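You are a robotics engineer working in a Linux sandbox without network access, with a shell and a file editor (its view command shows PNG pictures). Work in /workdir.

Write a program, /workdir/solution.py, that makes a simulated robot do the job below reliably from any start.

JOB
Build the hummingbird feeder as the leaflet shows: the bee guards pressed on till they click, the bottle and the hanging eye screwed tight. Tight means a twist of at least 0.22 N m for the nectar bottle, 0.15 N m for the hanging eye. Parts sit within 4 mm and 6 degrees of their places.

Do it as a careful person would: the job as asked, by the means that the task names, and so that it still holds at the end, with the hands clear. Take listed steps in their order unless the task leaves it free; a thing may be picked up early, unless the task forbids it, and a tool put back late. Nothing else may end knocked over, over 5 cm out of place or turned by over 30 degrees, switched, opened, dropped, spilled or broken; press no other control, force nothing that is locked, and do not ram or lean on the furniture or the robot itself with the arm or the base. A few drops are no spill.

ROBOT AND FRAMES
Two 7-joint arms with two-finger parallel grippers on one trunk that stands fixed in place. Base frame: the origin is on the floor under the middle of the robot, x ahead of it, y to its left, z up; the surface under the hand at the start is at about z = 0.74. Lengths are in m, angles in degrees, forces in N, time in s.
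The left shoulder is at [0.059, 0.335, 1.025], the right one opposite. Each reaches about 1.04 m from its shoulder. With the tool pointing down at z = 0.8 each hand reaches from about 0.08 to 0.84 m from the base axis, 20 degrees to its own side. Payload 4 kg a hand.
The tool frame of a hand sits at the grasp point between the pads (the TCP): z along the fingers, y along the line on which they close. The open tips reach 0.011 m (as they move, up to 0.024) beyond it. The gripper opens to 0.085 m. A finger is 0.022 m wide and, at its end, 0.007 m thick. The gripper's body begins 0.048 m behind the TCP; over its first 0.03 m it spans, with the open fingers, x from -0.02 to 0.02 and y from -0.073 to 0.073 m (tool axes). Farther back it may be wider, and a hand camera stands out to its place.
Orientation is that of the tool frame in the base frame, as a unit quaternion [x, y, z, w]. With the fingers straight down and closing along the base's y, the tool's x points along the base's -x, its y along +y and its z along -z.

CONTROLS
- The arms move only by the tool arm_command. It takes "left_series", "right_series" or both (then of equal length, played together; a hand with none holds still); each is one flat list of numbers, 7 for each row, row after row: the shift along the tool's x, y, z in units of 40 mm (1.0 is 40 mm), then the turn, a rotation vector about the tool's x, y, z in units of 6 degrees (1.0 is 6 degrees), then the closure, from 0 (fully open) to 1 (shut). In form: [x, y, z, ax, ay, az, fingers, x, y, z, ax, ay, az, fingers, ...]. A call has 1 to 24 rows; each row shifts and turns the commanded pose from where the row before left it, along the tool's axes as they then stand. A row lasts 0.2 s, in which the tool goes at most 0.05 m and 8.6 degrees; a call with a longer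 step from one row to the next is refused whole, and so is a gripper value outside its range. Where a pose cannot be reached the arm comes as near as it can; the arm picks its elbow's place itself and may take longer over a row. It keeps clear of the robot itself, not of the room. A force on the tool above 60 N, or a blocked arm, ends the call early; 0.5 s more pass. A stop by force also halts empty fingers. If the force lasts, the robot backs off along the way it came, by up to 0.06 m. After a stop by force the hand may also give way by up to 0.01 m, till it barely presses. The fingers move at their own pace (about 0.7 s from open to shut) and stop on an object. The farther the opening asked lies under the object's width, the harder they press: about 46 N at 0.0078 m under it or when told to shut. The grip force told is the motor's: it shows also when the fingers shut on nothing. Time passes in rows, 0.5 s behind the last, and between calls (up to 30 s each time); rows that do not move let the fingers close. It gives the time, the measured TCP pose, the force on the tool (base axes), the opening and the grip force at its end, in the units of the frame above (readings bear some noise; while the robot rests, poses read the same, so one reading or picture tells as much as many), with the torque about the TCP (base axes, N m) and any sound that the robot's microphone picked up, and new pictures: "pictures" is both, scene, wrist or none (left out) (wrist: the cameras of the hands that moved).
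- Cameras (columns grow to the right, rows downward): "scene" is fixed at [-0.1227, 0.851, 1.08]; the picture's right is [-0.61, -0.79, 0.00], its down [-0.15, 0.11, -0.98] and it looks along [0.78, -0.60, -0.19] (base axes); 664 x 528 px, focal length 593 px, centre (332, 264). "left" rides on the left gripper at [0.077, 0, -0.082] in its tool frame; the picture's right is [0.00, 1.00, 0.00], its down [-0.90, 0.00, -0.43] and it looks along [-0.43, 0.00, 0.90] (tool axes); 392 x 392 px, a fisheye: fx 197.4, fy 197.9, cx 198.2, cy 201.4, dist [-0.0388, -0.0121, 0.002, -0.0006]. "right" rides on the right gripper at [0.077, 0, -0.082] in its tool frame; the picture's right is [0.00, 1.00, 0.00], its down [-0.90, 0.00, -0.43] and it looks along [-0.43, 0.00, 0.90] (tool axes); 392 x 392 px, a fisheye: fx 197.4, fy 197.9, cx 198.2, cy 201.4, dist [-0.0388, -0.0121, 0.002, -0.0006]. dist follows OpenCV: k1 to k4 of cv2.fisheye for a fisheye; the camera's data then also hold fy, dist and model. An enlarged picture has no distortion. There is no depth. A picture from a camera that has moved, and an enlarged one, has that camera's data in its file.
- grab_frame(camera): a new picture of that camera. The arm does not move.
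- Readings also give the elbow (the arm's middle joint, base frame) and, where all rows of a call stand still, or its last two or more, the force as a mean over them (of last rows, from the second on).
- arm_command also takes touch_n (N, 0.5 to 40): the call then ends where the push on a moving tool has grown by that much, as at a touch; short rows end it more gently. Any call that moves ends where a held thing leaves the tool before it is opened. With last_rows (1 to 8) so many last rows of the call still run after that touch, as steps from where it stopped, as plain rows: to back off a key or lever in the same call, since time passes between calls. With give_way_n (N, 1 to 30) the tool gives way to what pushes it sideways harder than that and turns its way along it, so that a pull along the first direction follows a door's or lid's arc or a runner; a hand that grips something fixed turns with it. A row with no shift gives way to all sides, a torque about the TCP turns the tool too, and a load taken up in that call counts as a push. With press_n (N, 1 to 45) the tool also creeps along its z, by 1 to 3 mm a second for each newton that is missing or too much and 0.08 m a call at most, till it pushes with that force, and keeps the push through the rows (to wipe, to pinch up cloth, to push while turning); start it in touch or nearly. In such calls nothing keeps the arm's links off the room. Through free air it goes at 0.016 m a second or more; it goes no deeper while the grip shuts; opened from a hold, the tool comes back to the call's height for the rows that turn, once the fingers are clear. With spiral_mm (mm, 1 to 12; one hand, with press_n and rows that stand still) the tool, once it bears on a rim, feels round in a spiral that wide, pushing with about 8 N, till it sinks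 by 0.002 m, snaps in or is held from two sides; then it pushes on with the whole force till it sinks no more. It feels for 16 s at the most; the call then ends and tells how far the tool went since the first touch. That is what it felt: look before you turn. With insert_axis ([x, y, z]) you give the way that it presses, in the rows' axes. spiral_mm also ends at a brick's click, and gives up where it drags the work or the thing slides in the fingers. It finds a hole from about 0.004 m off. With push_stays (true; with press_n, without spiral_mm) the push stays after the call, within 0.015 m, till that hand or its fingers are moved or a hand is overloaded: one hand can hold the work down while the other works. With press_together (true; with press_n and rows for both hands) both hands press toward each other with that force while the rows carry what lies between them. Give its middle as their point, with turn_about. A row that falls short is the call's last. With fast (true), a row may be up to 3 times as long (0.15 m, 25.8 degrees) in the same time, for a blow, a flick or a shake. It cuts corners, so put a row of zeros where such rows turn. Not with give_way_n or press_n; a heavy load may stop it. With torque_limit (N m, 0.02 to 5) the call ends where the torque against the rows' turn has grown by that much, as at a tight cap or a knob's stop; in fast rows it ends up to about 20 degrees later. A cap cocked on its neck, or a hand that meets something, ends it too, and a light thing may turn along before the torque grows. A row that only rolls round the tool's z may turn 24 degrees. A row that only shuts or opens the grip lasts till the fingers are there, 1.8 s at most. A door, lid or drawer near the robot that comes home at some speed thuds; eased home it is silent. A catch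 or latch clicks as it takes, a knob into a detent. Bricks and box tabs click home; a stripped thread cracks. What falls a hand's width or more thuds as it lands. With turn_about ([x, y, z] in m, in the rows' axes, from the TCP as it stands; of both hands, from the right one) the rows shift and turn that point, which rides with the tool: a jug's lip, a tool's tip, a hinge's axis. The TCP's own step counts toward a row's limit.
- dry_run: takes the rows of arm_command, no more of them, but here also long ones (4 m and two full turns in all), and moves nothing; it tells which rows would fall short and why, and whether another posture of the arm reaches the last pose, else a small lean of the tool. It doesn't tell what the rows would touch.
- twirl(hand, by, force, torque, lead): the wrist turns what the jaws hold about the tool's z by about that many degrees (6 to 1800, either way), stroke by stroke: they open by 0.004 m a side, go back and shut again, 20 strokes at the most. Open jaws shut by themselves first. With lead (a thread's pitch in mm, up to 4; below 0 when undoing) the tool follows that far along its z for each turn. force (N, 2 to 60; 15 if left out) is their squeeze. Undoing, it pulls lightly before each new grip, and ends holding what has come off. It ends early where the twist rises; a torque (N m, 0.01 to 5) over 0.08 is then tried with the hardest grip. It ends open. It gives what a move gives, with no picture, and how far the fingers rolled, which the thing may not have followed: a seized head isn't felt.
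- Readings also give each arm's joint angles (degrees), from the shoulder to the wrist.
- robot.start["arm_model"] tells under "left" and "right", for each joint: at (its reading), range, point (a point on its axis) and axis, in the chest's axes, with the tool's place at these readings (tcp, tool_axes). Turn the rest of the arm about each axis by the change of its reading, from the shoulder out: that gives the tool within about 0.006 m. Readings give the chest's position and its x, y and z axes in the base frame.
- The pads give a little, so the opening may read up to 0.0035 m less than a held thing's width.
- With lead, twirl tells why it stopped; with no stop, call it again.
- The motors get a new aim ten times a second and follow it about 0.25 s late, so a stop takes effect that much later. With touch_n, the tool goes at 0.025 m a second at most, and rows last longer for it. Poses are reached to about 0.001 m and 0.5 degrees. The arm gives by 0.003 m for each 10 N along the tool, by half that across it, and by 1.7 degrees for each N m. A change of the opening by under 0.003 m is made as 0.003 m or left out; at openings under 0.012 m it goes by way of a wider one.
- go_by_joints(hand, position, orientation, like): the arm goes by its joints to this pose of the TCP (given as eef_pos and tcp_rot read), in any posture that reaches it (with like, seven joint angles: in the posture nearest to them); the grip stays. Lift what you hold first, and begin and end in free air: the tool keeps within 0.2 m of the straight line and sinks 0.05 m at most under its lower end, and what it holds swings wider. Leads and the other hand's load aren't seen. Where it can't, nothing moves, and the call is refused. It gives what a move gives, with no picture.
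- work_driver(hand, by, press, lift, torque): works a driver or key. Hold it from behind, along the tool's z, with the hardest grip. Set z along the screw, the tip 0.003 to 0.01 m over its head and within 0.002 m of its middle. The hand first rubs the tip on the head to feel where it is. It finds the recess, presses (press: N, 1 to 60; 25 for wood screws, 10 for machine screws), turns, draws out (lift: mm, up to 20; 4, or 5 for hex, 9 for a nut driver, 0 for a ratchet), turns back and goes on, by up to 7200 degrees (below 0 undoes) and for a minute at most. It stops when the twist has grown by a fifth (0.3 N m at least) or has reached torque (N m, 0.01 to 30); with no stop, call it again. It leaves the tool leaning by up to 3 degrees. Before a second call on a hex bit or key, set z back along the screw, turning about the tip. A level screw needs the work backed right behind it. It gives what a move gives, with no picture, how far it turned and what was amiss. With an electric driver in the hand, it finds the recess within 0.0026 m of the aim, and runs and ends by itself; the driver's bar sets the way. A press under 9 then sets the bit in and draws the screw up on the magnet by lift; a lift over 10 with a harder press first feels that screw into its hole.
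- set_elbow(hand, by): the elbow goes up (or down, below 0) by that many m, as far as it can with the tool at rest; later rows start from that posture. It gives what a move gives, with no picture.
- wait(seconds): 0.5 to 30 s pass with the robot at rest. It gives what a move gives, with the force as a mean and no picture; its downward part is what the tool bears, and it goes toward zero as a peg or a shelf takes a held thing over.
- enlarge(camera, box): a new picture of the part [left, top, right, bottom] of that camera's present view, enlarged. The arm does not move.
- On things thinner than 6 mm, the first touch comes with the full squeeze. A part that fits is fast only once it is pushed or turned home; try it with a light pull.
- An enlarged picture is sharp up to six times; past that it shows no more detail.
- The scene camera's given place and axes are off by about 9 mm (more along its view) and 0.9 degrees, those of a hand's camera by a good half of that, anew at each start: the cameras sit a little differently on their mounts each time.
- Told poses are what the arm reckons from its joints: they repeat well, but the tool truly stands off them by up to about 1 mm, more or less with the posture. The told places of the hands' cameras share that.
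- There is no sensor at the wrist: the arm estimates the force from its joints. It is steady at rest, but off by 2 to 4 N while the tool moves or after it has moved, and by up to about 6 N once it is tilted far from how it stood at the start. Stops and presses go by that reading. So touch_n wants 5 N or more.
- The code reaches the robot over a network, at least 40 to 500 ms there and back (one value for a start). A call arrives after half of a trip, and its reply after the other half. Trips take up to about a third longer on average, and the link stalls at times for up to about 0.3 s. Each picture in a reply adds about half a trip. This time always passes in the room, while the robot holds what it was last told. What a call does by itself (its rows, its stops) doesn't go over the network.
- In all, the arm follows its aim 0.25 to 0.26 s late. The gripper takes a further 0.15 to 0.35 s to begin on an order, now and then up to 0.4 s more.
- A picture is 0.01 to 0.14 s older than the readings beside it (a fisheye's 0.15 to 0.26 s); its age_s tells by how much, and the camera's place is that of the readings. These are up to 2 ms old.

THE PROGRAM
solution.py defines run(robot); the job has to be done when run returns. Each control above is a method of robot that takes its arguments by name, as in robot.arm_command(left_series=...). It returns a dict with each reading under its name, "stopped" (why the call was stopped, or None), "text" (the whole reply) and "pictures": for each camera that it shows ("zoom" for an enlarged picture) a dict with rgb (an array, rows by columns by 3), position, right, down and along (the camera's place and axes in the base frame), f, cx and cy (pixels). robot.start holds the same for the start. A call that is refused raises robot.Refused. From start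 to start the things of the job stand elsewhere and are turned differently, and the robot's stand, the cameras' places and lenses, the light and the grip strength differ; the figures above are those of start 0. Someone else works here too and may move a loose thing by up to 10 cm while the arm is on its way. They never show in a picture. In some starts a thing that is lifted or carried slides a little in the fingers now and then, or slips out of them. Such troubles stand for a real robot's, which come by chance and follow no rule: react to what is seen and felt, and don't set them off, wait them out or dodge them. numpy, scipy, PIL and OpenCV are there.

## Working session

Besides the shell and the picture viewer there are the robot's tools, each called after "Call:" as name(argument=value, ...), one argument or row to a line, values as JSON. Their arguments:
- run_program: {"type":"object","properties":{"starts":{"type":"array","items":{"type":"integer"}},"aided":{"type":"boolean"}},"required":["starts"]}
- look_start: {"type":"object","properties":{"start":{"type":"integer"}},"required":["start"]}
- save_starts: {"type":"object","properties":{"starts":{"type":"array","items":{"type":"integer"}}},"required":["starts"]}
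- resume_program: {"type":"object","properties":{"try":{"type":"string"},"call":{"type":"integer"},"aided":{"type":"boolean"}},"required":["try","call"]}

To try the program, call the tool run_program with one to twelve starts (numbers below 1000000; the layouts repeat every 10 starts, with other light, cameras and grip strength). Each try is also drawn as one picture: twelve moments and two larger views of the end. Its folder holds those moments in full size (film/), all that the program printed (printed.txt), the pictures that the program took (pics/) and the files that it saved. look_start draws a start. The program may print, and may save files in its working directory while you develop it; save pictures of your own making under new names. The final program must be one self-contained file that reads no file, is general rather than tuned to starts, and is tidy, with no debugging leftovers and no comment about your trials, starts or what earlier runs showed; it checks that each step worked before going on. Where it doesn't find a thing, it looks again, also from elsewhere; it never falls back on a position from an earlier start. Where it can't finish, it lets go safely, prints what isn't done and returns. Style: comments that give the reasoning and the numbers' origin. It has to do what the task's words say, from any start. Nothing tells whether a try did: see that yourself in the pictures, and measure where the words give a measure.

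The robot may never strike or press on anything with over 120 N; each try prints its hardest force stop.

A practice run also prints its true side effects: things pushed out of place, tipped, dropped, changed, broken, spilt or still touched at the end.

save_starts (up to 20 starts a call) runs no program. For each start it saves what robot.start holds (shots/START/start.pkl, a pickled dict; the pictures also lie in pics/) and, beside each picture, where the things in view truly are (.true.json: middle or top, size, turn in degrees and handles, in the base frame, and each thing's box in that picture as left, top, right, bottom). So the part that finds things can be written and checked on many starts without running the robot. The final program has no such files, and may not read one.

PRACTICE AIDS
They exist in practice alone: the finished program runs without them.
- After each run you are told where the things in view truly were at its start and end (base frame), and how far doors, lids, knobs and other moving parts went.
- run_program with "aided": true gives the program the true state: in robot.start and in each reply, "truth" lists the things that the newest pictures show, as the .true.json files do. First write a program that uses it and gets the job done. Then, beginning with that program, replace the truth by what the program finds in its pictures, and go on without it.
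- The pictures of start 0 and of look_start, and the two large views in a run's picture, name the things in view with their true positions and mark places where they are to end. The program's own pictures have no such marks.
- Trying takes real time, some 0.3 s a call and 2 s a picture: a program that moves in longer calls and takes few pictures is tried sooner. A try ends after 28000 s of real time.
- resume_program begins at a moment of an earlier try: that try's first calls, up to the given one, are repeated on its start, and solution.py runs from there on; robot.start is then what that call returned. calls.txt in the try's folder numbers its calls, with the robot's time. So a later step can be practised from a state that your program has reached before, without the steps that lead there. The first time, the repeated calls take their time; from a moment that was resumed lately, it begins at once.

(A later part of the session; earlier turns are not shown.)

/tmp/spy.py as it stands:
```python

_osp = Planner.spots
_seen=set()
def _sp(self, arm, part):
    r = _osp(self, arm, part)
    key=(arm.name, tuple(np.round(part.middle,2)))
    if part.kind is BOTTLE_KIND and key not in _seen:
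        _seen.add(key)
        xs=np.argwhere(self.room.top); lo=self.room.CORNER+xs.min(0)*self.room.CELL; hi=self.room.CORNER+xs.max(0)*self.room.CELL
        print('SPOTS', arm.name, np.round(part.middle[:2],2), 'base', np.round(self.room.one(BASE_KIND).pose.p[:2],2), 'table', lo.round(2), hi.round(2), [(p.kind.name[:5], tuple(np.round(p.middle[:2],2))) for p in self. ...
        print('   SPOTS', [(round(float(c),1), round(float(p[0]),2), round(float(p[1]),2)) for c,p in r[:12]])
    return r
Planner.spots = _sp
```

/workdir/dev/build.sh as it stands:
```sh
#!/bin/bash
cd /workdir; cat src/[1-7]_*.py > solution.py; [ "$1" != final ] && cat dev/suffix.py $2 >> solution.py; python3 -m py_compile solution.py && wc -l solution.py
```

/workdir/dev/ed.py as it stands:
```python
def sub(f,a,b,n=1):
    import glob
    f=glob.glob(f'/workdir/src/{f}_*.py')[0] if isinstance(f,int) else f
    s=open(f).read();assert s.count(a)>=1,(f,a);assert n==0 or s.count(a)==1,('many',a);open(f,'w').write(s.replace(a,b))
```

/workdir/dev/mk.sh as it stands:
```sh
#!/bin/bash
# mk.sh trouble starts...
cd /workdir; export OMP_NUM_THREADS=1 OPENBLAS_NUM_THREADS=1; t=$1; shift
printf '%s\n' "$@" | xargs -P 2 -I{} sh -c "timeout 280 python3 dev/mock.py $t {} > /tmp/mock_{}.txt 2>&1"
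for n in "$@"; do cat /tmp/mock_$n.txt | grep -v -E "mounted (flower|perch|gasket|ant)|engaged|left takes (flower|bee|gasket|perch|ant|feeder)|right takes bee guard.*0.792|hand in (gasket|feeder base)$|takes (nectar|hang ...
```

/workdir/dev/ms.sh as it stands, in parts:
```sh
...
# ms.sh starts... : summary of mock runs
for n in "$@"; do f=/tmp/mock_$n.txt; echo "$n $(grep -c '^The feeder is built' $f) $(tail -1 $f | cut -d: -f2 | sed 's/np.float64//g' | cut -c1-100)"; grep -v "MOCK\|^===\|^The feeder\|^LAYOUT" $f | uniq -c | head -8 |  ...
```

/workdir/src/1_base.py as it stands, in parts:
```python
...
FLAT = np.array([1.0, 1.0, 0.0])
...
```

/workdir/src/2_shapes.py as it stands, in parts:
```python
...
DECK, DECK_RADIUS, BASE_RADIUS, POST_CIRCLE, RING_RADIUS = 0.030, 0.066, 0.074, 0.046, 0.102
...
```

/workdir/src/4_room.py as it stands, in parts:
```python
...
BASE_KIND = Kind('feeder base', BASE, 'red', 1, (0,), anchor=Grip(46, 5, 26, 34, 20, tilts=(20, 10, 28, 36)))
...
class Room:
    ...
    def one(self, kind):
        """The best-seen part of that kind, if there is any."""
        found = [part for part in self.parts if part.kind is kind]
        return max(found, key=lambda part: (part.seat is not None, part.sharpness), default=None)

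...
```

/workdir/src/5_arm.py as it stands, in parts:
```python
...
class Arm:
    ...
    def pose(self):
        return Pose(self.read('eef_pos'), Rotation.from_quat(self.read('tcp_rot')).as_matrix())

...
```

```bash
cd /workdir; export OMP_NUM_THREADS=1 OPENBLAS_NUM_THREADS=1; rm -rf /tmp/srcx; cp -r src /tmp/srcx; cat /tmp/spy.py >> /tmp/srcx/7_job.py; SRCDIR=/tmp/srcx dev/mk.sh 0 1 4 6 8 9 0 >/dev/null; for n in 0 1 4 6 8 9; do grep -h "SPOTS\|puts nectar" /tmp/mock_$n.txt | sed 's/np.float64//g' | cut -c1-260; echo; done
```

```text
SPOTS right [0.58 0.2 ] base [0.72 0.26] table [ 0.45 -0.6 ] [1.2 0.9] [('bee g', ((0.51), (0.22))), ('gaske', ((0.53), (0.27))), ('hangi', ((0.64), (-0.05)))]
   SPOTS [(4.2, 0.66, -0.11), (4.4, 0.59, 0.09), (4.7, 0.59, -0.17), (4.9, 0.53, -0.35), (5.3, 0.59, -0.32), (5.3, 0.53, -0.29), (5.3, 0.56, -0.23), (5.4, 0.53, 0.12), (5.5, 0.78, 0.01), (5.5, 0.83, 0.07), (5.8, 0.53, -0.03), (6.0, 0.78, 0.07)]
SPOTS left [0.58 0.2 ] base [0.72 0.26] table [ 0.45 -0.6 ] [1.2 0.9] [('bee g', ((0.51), (0.22))), ('gaske', ((0.53), (0.27))), ('hangi', ((0.64), (-0.05)))]
   SPOTS [(2.9, 0.62, 0.73), (3.0, 0.56, 0.7), (3.5, 0.62, 0.67), (3.5, 0.53, 0.64), (3.6, 0.56, 0.75), (3.6, 0.62, 0.09), (3.9, 0.69, 0.7), (4.0, 0.56, 0.4), (4.0, 0.59, 0.6), (4.3, 0.53, 0.57), (4.3, 0.56, 0.12), (4.3, 0.69, 0.75)]
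   [94] MOCK left puts nectar bottle [0.565 0.695 0.813] fall -0.0 lean 0

SPOTS right [0.84 0.01] base [0.63 0.24] table [ 0.45 -0.6 ] [1.2 0.9] [('hangi', ((0.61), (0.0))), ('ant m', ((0.7), (-0.2)))]
   SPOTS [(3.0, 0.78, -0.03), (3.2, 0.78, 0.04), (3.2, 0.69, -0.08), (3.4, 0.83, -0.03), (3.5, 0.62, -0.11), (3.8, 0.53, -0.15), (3.8, 0.59, -0.32), (3.8, 0.74, -0.08), (3.8, 0.71, -0.03), (3.9, 0.8, -0.08), (4.0, 0.71, 0.04), (4.1, 0.53, -0.29)]
   [462] MOCK right puts nectar bottle [ 0.685 -0.085  0.769] fall -0.1 lean 90
SPOTS left [ 0.68 -0.08] base [0.63 0.24] table [ 0.45 -0.6 ] [1.2 0.9] [('hangi', ((0.61), (0.0))), ('ant m', ((0.7), (-0.2)))]
   SPOTS [(2.6, 0.78, 0.46), (2.9, 0.78, 0.51), (3.0, 0.78, 0.04), (3.2, 0.78, -0.03), (3.3, 0.66, 0.49), (3.3, 0.69, 0.07), (3.5, 0.8, 0.4), (3.5, 0.71, 0.51), (3.5, 0.66, 0.54), (3.6, 0.8, 0.57), (3.8, 0.8, 0.09), (3.8, 0.83, -0.03)]
SPOTS right [ 0.68 -0.08] base [0.63 0.24] table [ 0.45 -0.6 ] [1.2 0.9] [('hangi', ((0.61), (0.0))), ('ant m', ((0.7), (-0.2)))]
   SPOTS [(3.0, 0.78, -0.03), (3.0, 0.66, -0.08), (3.3, 0.59, -0.11), (3.3, 0.78, 0.04), (3.4, 0.71, -0.05), (3.5, 0.53, -0.15), (3.5, 0.59, -0.32), (3.6, 0.83, -0.03), (3.8, 0.78, -0.08), (3.8, 0.66, -0.15), (3.8, 0.53, -0.29), (3.9, 0.53, -0.23)]
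SPOTS left [ 0.69 -0.09] base [0.63 0.24] table [ 0.45 -0.6 ] [1.2 0.9] [('hangi', ((0.61), (0.0))), ('ant m', ((0.7), (-0.2)))]
   SPOTS [(2.6, 0.78, 0.46), (2.9, 0.78, 0.51), (3.0, 0.78, 0.04), (3.2, 0.78, -0.03), (3.3, 0.66, 0.49), (3.3, 0.69, 0.07), (3.5, 0.8, 0.4), (3.5, 0.71, 0.51), (3.5, 0.66, 0.54), (3.6, 0.8, 0.57), (3.8, 0.8, 0.09), (3.8, 0.83, -0.03)]
SPOTS right [ 0.69 -0.09] base [0.63 0.24] table [ 0.45 -0.6 ] [1.2 0.9] [('hangi', ((0.61), (0.0))), ('ant m', ((0.7), (-0.2)))]
   SPOTS [(2.9, 0.69, -0.08), (3.0, 0.78, -0.03), (3.2, 0.62, -0.11), (3.3, 0.78, 0.04), (3.5, 0.53, -0.15), (3.5, 0.59, -0.32), (3.6, 0.83, -0.03), (3.7, 0.74, -0.08), (3.7, 0.71, -0.03), (3.8, 0.53, -0.29), (3.9, 0.8, -0.08), (3.9, 0.53, -0.23)]
   [497] MOCK left puts nectar bottle [0.655 0.485 0.813] fall -0.0 lean 0

SPOTS left [0.48 0.15] base [0.7  0.25] table [ 0.45 -0.6 ] [1.2 0.9] [('ant m', ((0.65), (-0.07))), ('hangi', ((0.55), (0.03)))]
   SPOTS [(1.0, 0.66, 0.51), (1.4, 0.66, 0.57), (1.8, 0.71, 0.51), (1.8, 0.66, 0.64), (1.9, 0.59, 0.51), (2.1, 0.66, 0.46), (2.1, 0.59, 0.57), (2.1, 0.71, 0.57), (2.3, 0.59, 0.64), (2.4, 0.66, 0.7), (2.5, 0.71, 0.64), (2.7, 0.78, 0.51)]
SPOTS right [0.48 0.15] base [0.7  0.25] table [ 0.45 -0.6 ] [1.2 0.9] [('ant m', ((0.65), (-0.07))), ('hangi', ((0.55), (0.03)))]
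   SPOTS [(2.0, 0.66, -0.26), (3.0, 0.59, -0.26), (3.1, 0.66, -0.2), (3.2, 0.59, -0.32), (3.5, 0.71, -0.2), (3.5, 0.66, 0.04), (3.9, 0.74, 0.04), (3.9, 0.59, -0.2), (3.9, 0.53, -0.23), (4.0, 0.83, -0.03), (4.2, 0.53, -0.29), (4.3, 0.8, 0.04)]
   [459] MOCK left puts nectar bottle [0.655 0.515 0.813] fall -0.0 lean 0

SPOTS left [ 0.53 -0.04] base [0.67 0.13] table [ 0.45 -0.6 ] [1.2 0.9] [('ant m', ((0.54), (0.05))), ('hangi', ((0.75), (-0.07)))]
   SPOTS [(1.3, 0.66, 0.51), (1.5, 0.62, 0.4), (1.5, 0.66, 0.46), (1.7, 0.66, 0.57), (2.1, 0.66, 0.64), (2.1, 0.59, 0.46), (2.2, 0.59, 0.51), (2.4, 0.59, 0.57), (2.6, 0.59, 0.64), (2.7, 0.66, 0.7), (2.8, 0.56, 0.4), (3.0, 0.69, 0.4)]
SPOTS right [ 0.53 -0.04] base [0.67 0.13] table [ 0.45 -0.6 ] [1.2 0.9] [('ant m', ((0.54), (0.05))), ('hangi', ((0.75), (-0.07)))]
   SPOTS [(1.5, 0.66, -0.23), (2.2, 0.62, -0.17), (2.3, 0.62, -0.29), (2.4, 0.59, -0.11), (2.5, 0.59, -0.23), (2.8, 0.56, -0.17), (2.9, 0.66, -0.11), (3.0, 0.69, -0.17), (3.1, 0.62, -0.05), (3.3, 0.56, -0.29), (3.5, 0.53, -0.11), (3.6, 0.53, -0.23)]
   [512] MOCK left puts nectar bottle [0.655 0.515 0.813] fall -0.0 lean 0

SPOTS left [ 0.75 -0.  ] base [0.68 0.19] table [ 0.45 -0.6 ] [1.2 0.9] [('ant m', ((0.58), (-0.17))), ('hangi', ((0.69), (-0.17)))]
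   SPOTS [(3.1, 0.66, 0.49), (3.2, 0.66, -0.03), (3.2, 0.71, -0.03), (3.6, 0.78, -0.03), (3.6, 0.66, 0.54), (3.7, 0.71, 0.49), (3.8, 0.59, -0.03), (3.8, 0.83, -0.03), (3.9, 0.66, 0.43), (3.9, 0.78, 0.43), (4.1, 0.71, 0.43), (4.1, 0.66, 0.64)]
SPOTS right [ 0.75 -0.  ] base [0.68 0.19] table [ 0.45 -0.6 ] [1.2 0.9] [('ant m', ((0.58), (-0.17))), ('hangi', ((0.69), (-0.17)))]
   SPOTS [(2.4, 0.66, -0.03), (3.0, 0.71, -0.03), (3.0, 0.59, -0.03), (3.3, 0.66, -0.08), (3.4, 0.78, -0.03), (3.5, 0.66, -0.26), (3.6, 0.83, -0.03), (3.6, 0.53, 0.01), (3.7, 0.59, -0.32), (4.0, 0.71, -0.08), (4.1, 0.8, -0.08), (4.2, 0.59, 0.04)]
   [535] MOCK left puts nectar bottle [0.655 0.485 0.813] fall 0.0 lean 0

SPOTS right [0.73 0.04] base [0.69 0.2 ] table [ 0.45 -0.6 ] [1.2 0.9] [('ant m', ((0.53), (0.2))), ('hangi', ((0.51), (-0.04)))]
   SPOTS [(1.3, 0.66, -0.15), (1.5, 0.66, -0.2), (1.5, 0.69, -0.08), (1.7, 0.66, -0.26), (2.0, 0.71, -0.15), (2.1, 0.71, -0.2), (2.1, 0.66, -0.03), (2.3, 0.74, -0.08), (2.5, 0.59, -0.2), (2.7, 0.62, -0.08), (2.8, 0.71, -0.03), (2.8, 0.59, -0.26)]
SPOTS left [0.73 0.04] base [0.69 0.2 ] table [ 0.45 -0.6 ] [1.2 0.9] [('ant m', ((0.53), (0.2))), ('hangi', ((0.51), (-0.04)))]
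   SPOTS [(2.6, 0.71, -0.05), (2.8, 0.66, -0.03), (3.1, 0.66, -0.08), (3.2, 0.78, -0.05), (3.2, 0.66, -0.15), (3.2, 0.66, 0.49), (3.3, 0.74, -0.11), (3.5, 0.71, 0.01), (3.7, 0.83, -0.03), (3.8, 0.66, 0.54), (3.8, 0.66, -0.2), (3.8, 0.71, 0.49)]
   [430] MOCK left puts nectar bottle [0.655 0.485 0.813] fall -0.0 lean 0
```

```bash
cd /workdir/dev; cat > /tmp/e4.py <<'EOF'
from ed import sub
sub(6, """        # Nor is it carried across the feeder without need, as it would harm that if it fell.
        ways = np.linspace(part.middle, places, 16) - room.one(BASE_KIND).pose.p
        cost += 175 * tall * from_part * (np.linalg.norm(ways * FLAT, axis=-1) < RING_RADIUS).mean(axis=0)
""", "")
EOF
PYTHONPATH=. python3 /tmp/e4.py; cd ..; dev/build.sh x dev/chaos3.py; cat dev/tr.sh dev/lg.sh
```

```text
2569 solution.py
#!/bin/bash
awk '/^#[0-9]+/{n=$1} /STRAY|PLUCK|!!!/{print n,$0}' /workdir/runs/$1_start$2/log.txt | cut -c1-${3:-150}
#!/bin/bash
# lg.sh run start from to : log lines between call numbers
awk -v a=$3 -v b=$4 '{ if (match($0,/^#[0-9]+/)) n=substr($0,2,RLENGTH-1)+0; else if (match($0,/fit@[0-9]+/)) n=substr($0,RSTART+4,RLENGTH-4)+0; if (n>=a && n<=b) print }' /workdir/runs/$1_start$2/log.txt | sed -E 's/ q=[-0-9,]+//; s/fit_[a-z]+>//; s/step>//; s/put_on>//; s/screw_on>//; s/fetch>//; s/>travel>go>glide/>GO/; s/ T=[-0-9.]+,[-0-9.]+,/ Tz=/; s/ oT=[-0-9.]+,[-0-9.]+,/ oTz=/' | cut -c1-${5:-200}
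```

Call:
run_program(
  starts=[191,196,193,194],
  aided=true,
)

```text
start 191: the program ran to its end; ended at 1192 s after 1327 calls; force stops 0; side effects: hf bottle on the floor; picture: runs/038_start191/film.png
truly, at the start (base frame, m): feeder base middle [0.626, 0.237, 0.767], turned -2.0 degrees; perch ring middle [0.686, 0.498, 0.747], turned 41.0 degrees; gasket middle [0.59, 0.118, 0.743], turned -75.0 degrees; feeder flower middle [0.703, 0.107, 0.747], turned -171.0 degrees; feeder flower middle [0.547, -0.004, 0.747], turned -20.0 degrees; feeder flower middle [0.615, -0.274, 0.747], turned 170.0 degrees; feeder flower middle [0.709, -0.27, 0.747], turned -161.0 degrees; feeder flower middle [0.563, -0.123, 0.747], turned 166.0 degrees; ant moat middle [0.703, -0.202, 0.75], turned -178.0 degrees; bee guard middle [0.641, -0.226, 0.747], turned -74.0 degrees; bee guard middle [0.723, -0.077, 0.747], turned 175.0 degrees; bee guard middle [0.813, 0.177, 0.747], turned -59.0 degrees; bee guard middle [0.716, -0.138, 0.747], turned 88.0 degrees; bee guard middle [0.761, -0.083, 0.747], turned -113.0 degrees; nectar bottle middle [0.843, 0.015, 0.769], turned -118.0 degrees; hanging eye middle [0.611, 0.003, 0.748], turned 84.0 degrees
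truly, at the end (base frame, m): feeder base middle [0.633, 0.24, 0.767], turned -2.0 degrees; perch ring middle [0.635, 0.242, 0.755], turned -2.0 degrees; gasket middle [0.633, 0.241, 0.773], turned -85.0 degrees; feeder flower middle [0.676, 0.224, 0.777], turned -146.0 degrees; feeder flower middle [0.631, 0.194, 0.777], turned -73.0 degrees; feeder flower middle [0.662, 0.276, 0.777], turned 142.0 degrees; ant moat middle [0.703, -0.202, 0.75], turned -178.0 degrees; bee guard middle [0.662, 0.276, 0.792], turned 154.0 degrees; bee guard middle [0.676, 0.224, 0.792], turned -79.0 degrees; bee guard middle [0.631, 0.194, 0.792], turned 98.0 degrees; nectar bottle middle [0.479, 0.682, 0.029], turned 47.0 degrees; hanging eye middle [0.611, 0.003, 0.748], turned 84.0 degrees
flower: the flower is not where it was seen
flower: the flower is not where it was seen
nectar bottle: CHAOS [0.594, 0.174, 0.8] tilt 66 r=0.078
nectar bottle: CHAOS [0.632, 0.172, 0.854] tilt 15 r=0.070
nectar bottle: CHAOS [0.232, 0.415, 0.029] tilt 90 r=0.437
nectar bottle: no nectar bottle is to be seen
nectar bottle: no nectar bottle is to be seen
nectar bottle: no nectar bottle is to be seen
nectar bottle: no nectar bottle is to be seen
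nectar bottle: no nectar bottle is to be seen
nectar bottle: no nectar bottle is to be seen
nectar bottle: no nectar bottle is to be seen
Not done: nectar bottle, ant moat, hanging eye

start 196: the program ran to its end; ended at 641 s after 457 calls; force stops 0; side effects: hf bottle is still touched; picture: runs/038_start196/film.png
truly, at the start (base frame, m): feeder base middle [0.672, 0.134, 0.767], turned 6.0 degrees; perch ring middle [0.702, 0.499, 0.747], turned 91.0 degrees; gasket middle [0.546, 0.281, 0.743], turned 102.0 degrees; feeder flower middle [0.532, -0.21, 0.747], turned 173.0 degrees; feeder flower middle [0.627, -0.385, 0.747], turned -6.0 degrees; feeder flower middle [0.769, -0.172, 0.747], turned -109.0 degrees; feeder flower middle [0.553, -0.312, 0.747], turned 106.0 degrees; feeder flower middle [0.933, -0.194, 0.747], turned -164.0 degrees; ant moat middle [0.537, 0.053, 0.75], turned -64.0 degrees; bee guard middle [0.705, -0.228, 0.747], turned -26.0 degrees; bee guard middle [0.561, -0.136, 0.747], turned -78.0 degrees; bee guard middle [0.693, 0.021, 0.747], turned -164.0 degrees; bee guard middle [0.657, -0.014, 0.747], turned -151.0 degrees; bee guard middle [0.658, -0.233, 0.747], turned 136.0 degrees; nectar bottle middle [0.528, -0.04, 0.769], turned -174.0 degrees; hanging eye middle [0.751, -0.073, 0.748], turned 42.0 degrees
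truly, at the end (base frame, m): feeder base middle [0.663, 0.137, 0.767], turned 5.0 degrees; perch ring middle [0.664, 0.138, 0.755], turned 6.0 degrees; gasket middle [0.663, 0.137, 0.773], turned -17.0 degrees; feeder flower middle [0.633, 0.171, 0.777], turned -139.0 degrees; feeder flower middle [0.687, 0.176, 0.777], turned 77.0 degrees; feeder flower middle [0.621, 0.118, 0.777], turned -67.0 degrees; feeder flower middle [0.709, 0.126, 0.777], turned 149.0 degrees; feeder flower middle [0.668, 0.091, 0.777], turned 150.0 degrees; ant moat middle [0.537, 0.053, 0.75], turned -64.0 degrees; bee guard middle [0.668, 0.091, 0.792], turned -24.0 degrees; bee guard middle [0.633, 0.171, 0.792], turned -88.0 degrees; bee guard middle [0.708, 0.127, 0.792], turned -177.0 degrees; bee guard middle [0.687, 0.176, 0.792], turned -163.0 degrees; bee guard middle [0.621, 0.118, 0.792], turned 154.0 degrees; nectar bottle middle [0.663, 0.137, 0.854], turned -119.0 degrees; hanging eye middle [0.751, -0.073, 0.748], turned 42.0 degrees
nectar bottle: CHAOS [0.678, 0.133, 0.854] tilt 0 r=0.000
STOP: bottle is on

start 193: the program ran to its end; ended at 1320 s after 1248 calls; force stops 0; side effects: hf bottle on the floor; picture: runs/038_start193/film.png
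truly, at the start (base frame, m): feeder base middle [0.748, 0.215, 0.767], turned 87.0 degrees; perch ring middle [0.607, 0.479, 0.747], turned 81.0 degrees; gasket middle [0.595, 0.206, 0.743], turned 160.0 degrees; feeder flower middle [0.562, 0.268, 0.747], turned -116.0 degrees; feeder flower middle [0.74, -0.105, 0.747], turned 84.0 degrees; feeder flower middle [0.635, 0.1, 0.747], turned 102.0 degrees; feeder flower middle [0.518, -0.288, 0.747], turned -133.0 degrees; feeder flower middle [0.795, -0.203, 0.747], turned -172.0 degrees; ant moat middle [0.562, 0.09, 0.75], turned -48.0 degrees; bee guard middle [0.476, 0.326, 0.747], turned -58.0 degrees; bee guard middle [0.529, -0.105, 0.747], turned 63.0 degrees; bee guard middle [0.729, -0.156, 0.747], turned 90.0 degrees; bee guard middle [0.604, -0.185, 0.747], turned 173.0 degrees; bee guard middle [0.6, -0.253, 0.747], turned 95.0 degrees; nectar bottle middle [0.769, 0.032, 0.769], turned 71.0 degrees; hanging eye middle [0.672, -0.126, 0.748], turned 82.0 degrees
truly, at the end (base frame, m): feeder base middle [0.696, 0.227, 0.767], turned 88.0 degrees; perch ring middle [0.697, 0.227, 0.755], turned -59.0 degrees; gasket middle [0.696, 0.227, 0.773], turned 164.0 degrees; feeder flower middle [0.742, 0.225, 0.777], turned -129.0 degrees; feeder flower middle [0.661, 0.255, 0.777], turned 82.0 degrees; feeder flower middle [0.709, 0.183, 0.777], turned -56.0 degrees; feeder flower middle [0.658, 0.2, 0.777], turned -58.0 degrees; feeder flower middle [0.712, 0.27, 0.777], turned 158.0 degrees; ant moat middle [0.562, 0.09, 0.75], turned -48.0 degrees; bee guard middle [0.709, 0.182, 0.792], turned -61.0 degrees; bee guard middle [0.742, 0.225, 0.792], turned 75.0 degrees; bee guard middle [0.658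, 0.201, 0.792], turned 102.0 degrees; bee guard middle [0.712, 0.27, 0.792], turned -160.0 degrees; bee guard middle [0.66, 0.255, 0.792], turned 153.0 degrees; nectar bottle middle [0.772, 1.699, 0.029], turned 67.0 degrees; hanging eye middle [0.672, -0.126, 0.748], turned 82.0 degrees
nectar bottle: CHAOS [0.642, 0.215, 0.853] tilt 15 r=0.057
nectar bottle: CHAOS [0.833, 0.699, 0.769] tilt 90 r=0.490
nectar bottle: CHAOS [0.4, 0.827, 0.029] tilt 90 r=0.669
nectar bottle: no nectar bottle is to be seen
nectar bottle: no nectar bottle is to be seen
nectar bottle: no nectar bottle is to be seen
nectar bottle: no nectar bottle is to be seen
nectar bottle: no nectar bottle is to be seen
nectar bottle: no nectar bottle is to be seen
nectar bottle: no nectar bottle is to be seen
Not done: nectar bottle, ant moat, hanging eye

start 194: the program ran to its end; ended at 1102 s after 1152 calls; force stops 0; side effects: none; picture: runs/038_start194/film.png
truly, at the start (base frame, m): feeder base middle [0.756, 0.242, 0.767], turned 43.0 degrees; perch ring middle [0.704, 0.549, 0.747], turned -25.0 degrees; gasket middle [0.503, 0.443, 0.743], turned 20.0 degrees; feeder flower middle [0.518, -0.116, 0.747], turned -110.0 degrees; feeder flower middle [0.534, 0.248, 0.747], turned -134.0 degrees; feeder flower middle [0.746, 0.084, 0.747], turned -112.0 degrees; feeder flower middle [0.609, 0.059, 0.747], turned 142.0 degrees; feeder flower middle [0.689, 0.01, 0.747], turned 64.0 degrees; ant moat middle [0.652, -0.075, 0.75], turned -63.0 degrees; bee guard middle [0.595, 0.227, 0.747], turned 137.0 degrees; bee guard middle [0.688, 0.078, 0.747], turned 162.0 degrees; bee guard middle [0.719, -0.068, 0.747], turned 5.0 degrees; bee guard middle [0.865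, -0.049, 0.747], turned -87.0 degrees; bee guard middle [0.787, -0.055, 0.747], turned 29.0 degrees; nectar bottle middle [0.484, 0.154, 0.769], turned 6.0 degrees; hanging eye middle [0.545, 0.025, 0.748], turned 69.0 degrees
truly, at the end (base frame, m): feeder base middle [0.701, 0.248, 0.767], turned 46.0 degrees; perch ring middle [0.701, 0.246, 0.755], turned -26.0 degrees; gasket middle [0.701, 0.249, 0.773], turned 88.0 degrees; feeder flower middle [0.681, 0.207, 0.777], turned -27.0 degrees; feeder flower middle [0.693, 0.293, 0.777], turned -171.0 degrees; feeder flower middle [0.741, 0.269, 0.777], turned -12.0 degrees; feeder flower middle [0.734, 0.217, 0.777], turned 117.0 degrees; feeder flower middle [0.656, 0.255, 0.777], turned 46.0 degrees; ant moat middle [0.652, -0.075, 0.75], turned -63.0 degrees; bee guard middle [0.741, 0.27, 0.792], turned -158.0 degrees; bee guard middle [0.693, 0.293, 0.792], turned -171.0 degrees; bee guard middle [0.655, 0.254, 0.792], turned 32.0 degrees; bee guard middle [0.734, 0.216, 0.792], turned -62.0 degrees; bee guard middle [0.681, 0.207, 0.792], turned 62.0 degrees; hanging eye middle [0.545, 0.025, 0.748], turned 69.0 degrees
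nectar bottle: CHAOS [0.817, 0.717, 0.769] tilt 90 r=0.481
nectar bottle: CHAOS [1.137, 0.754, 0.769] tilt 90 r=0.667
nectar bottle: no nectar bottle is to be seen
nectar bottle: no nectar bottle is to be seen
nectar bottle: no nectar bottle is to be seen
nectar bottle: no nectar bottle is to be seen
nectar bottle: no nectar bottle is to be seen
nectar bottle: no nectar bottle is to be seen
nectar bottle: no nectar bottle is to be seen
Not done: nectar bottle, ant moat, hanging eye
```

```bash
cd /workdir; dev/build.sh final; awk 'length>120' solution.py | wc -l; python3 -m pyflakes solution.py 2>/dev/null | head; grep -n -i "open(\|pickle\|truth\|debug\|trial\|earlier\|start [0-9]" solution.py; mkdir -p bak/src_039; cp src/* bak/src_039/; cp solution.py bak/solution_039.py; sed -n 1,30p solution.py
```

```text
2415 solution.py
0
"""Builds the hummingbird feeder in the leaflet's order.

The hand cameras find each part by its colour and fit its outline to it. The
part in the fingers and the place it goes to are measured from the same spot, so
that the camera's errors cancel, and every step is checked by eye or by feel
before the next one begins. After a failed step it looks again and retries.
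Lengths are in m and angles in degrees, unless marked as mm.
"""
from contextlib import suppress
from dataclasses import dataclass, field
from functools import cached_property, lru_cache
from itertools import product

import cv2
import numpy as np
from scipy.spatial.transform import Rotation

MM = 1e-3
UP = np.array([0.0, 0.0, 1.0])
FLAT = np.array([1.0, 1.0, 0.0])


class Trouble(Exception):
    """A step did not go as planned; the job looks again and retries it."""


# A picture that makes no sense to the measuring code is a failed step like any other.
FAILURES = (Trouble, ValueError, ArithmeticError, LookupError, AttributeError, TypeError, cv2.error)
```

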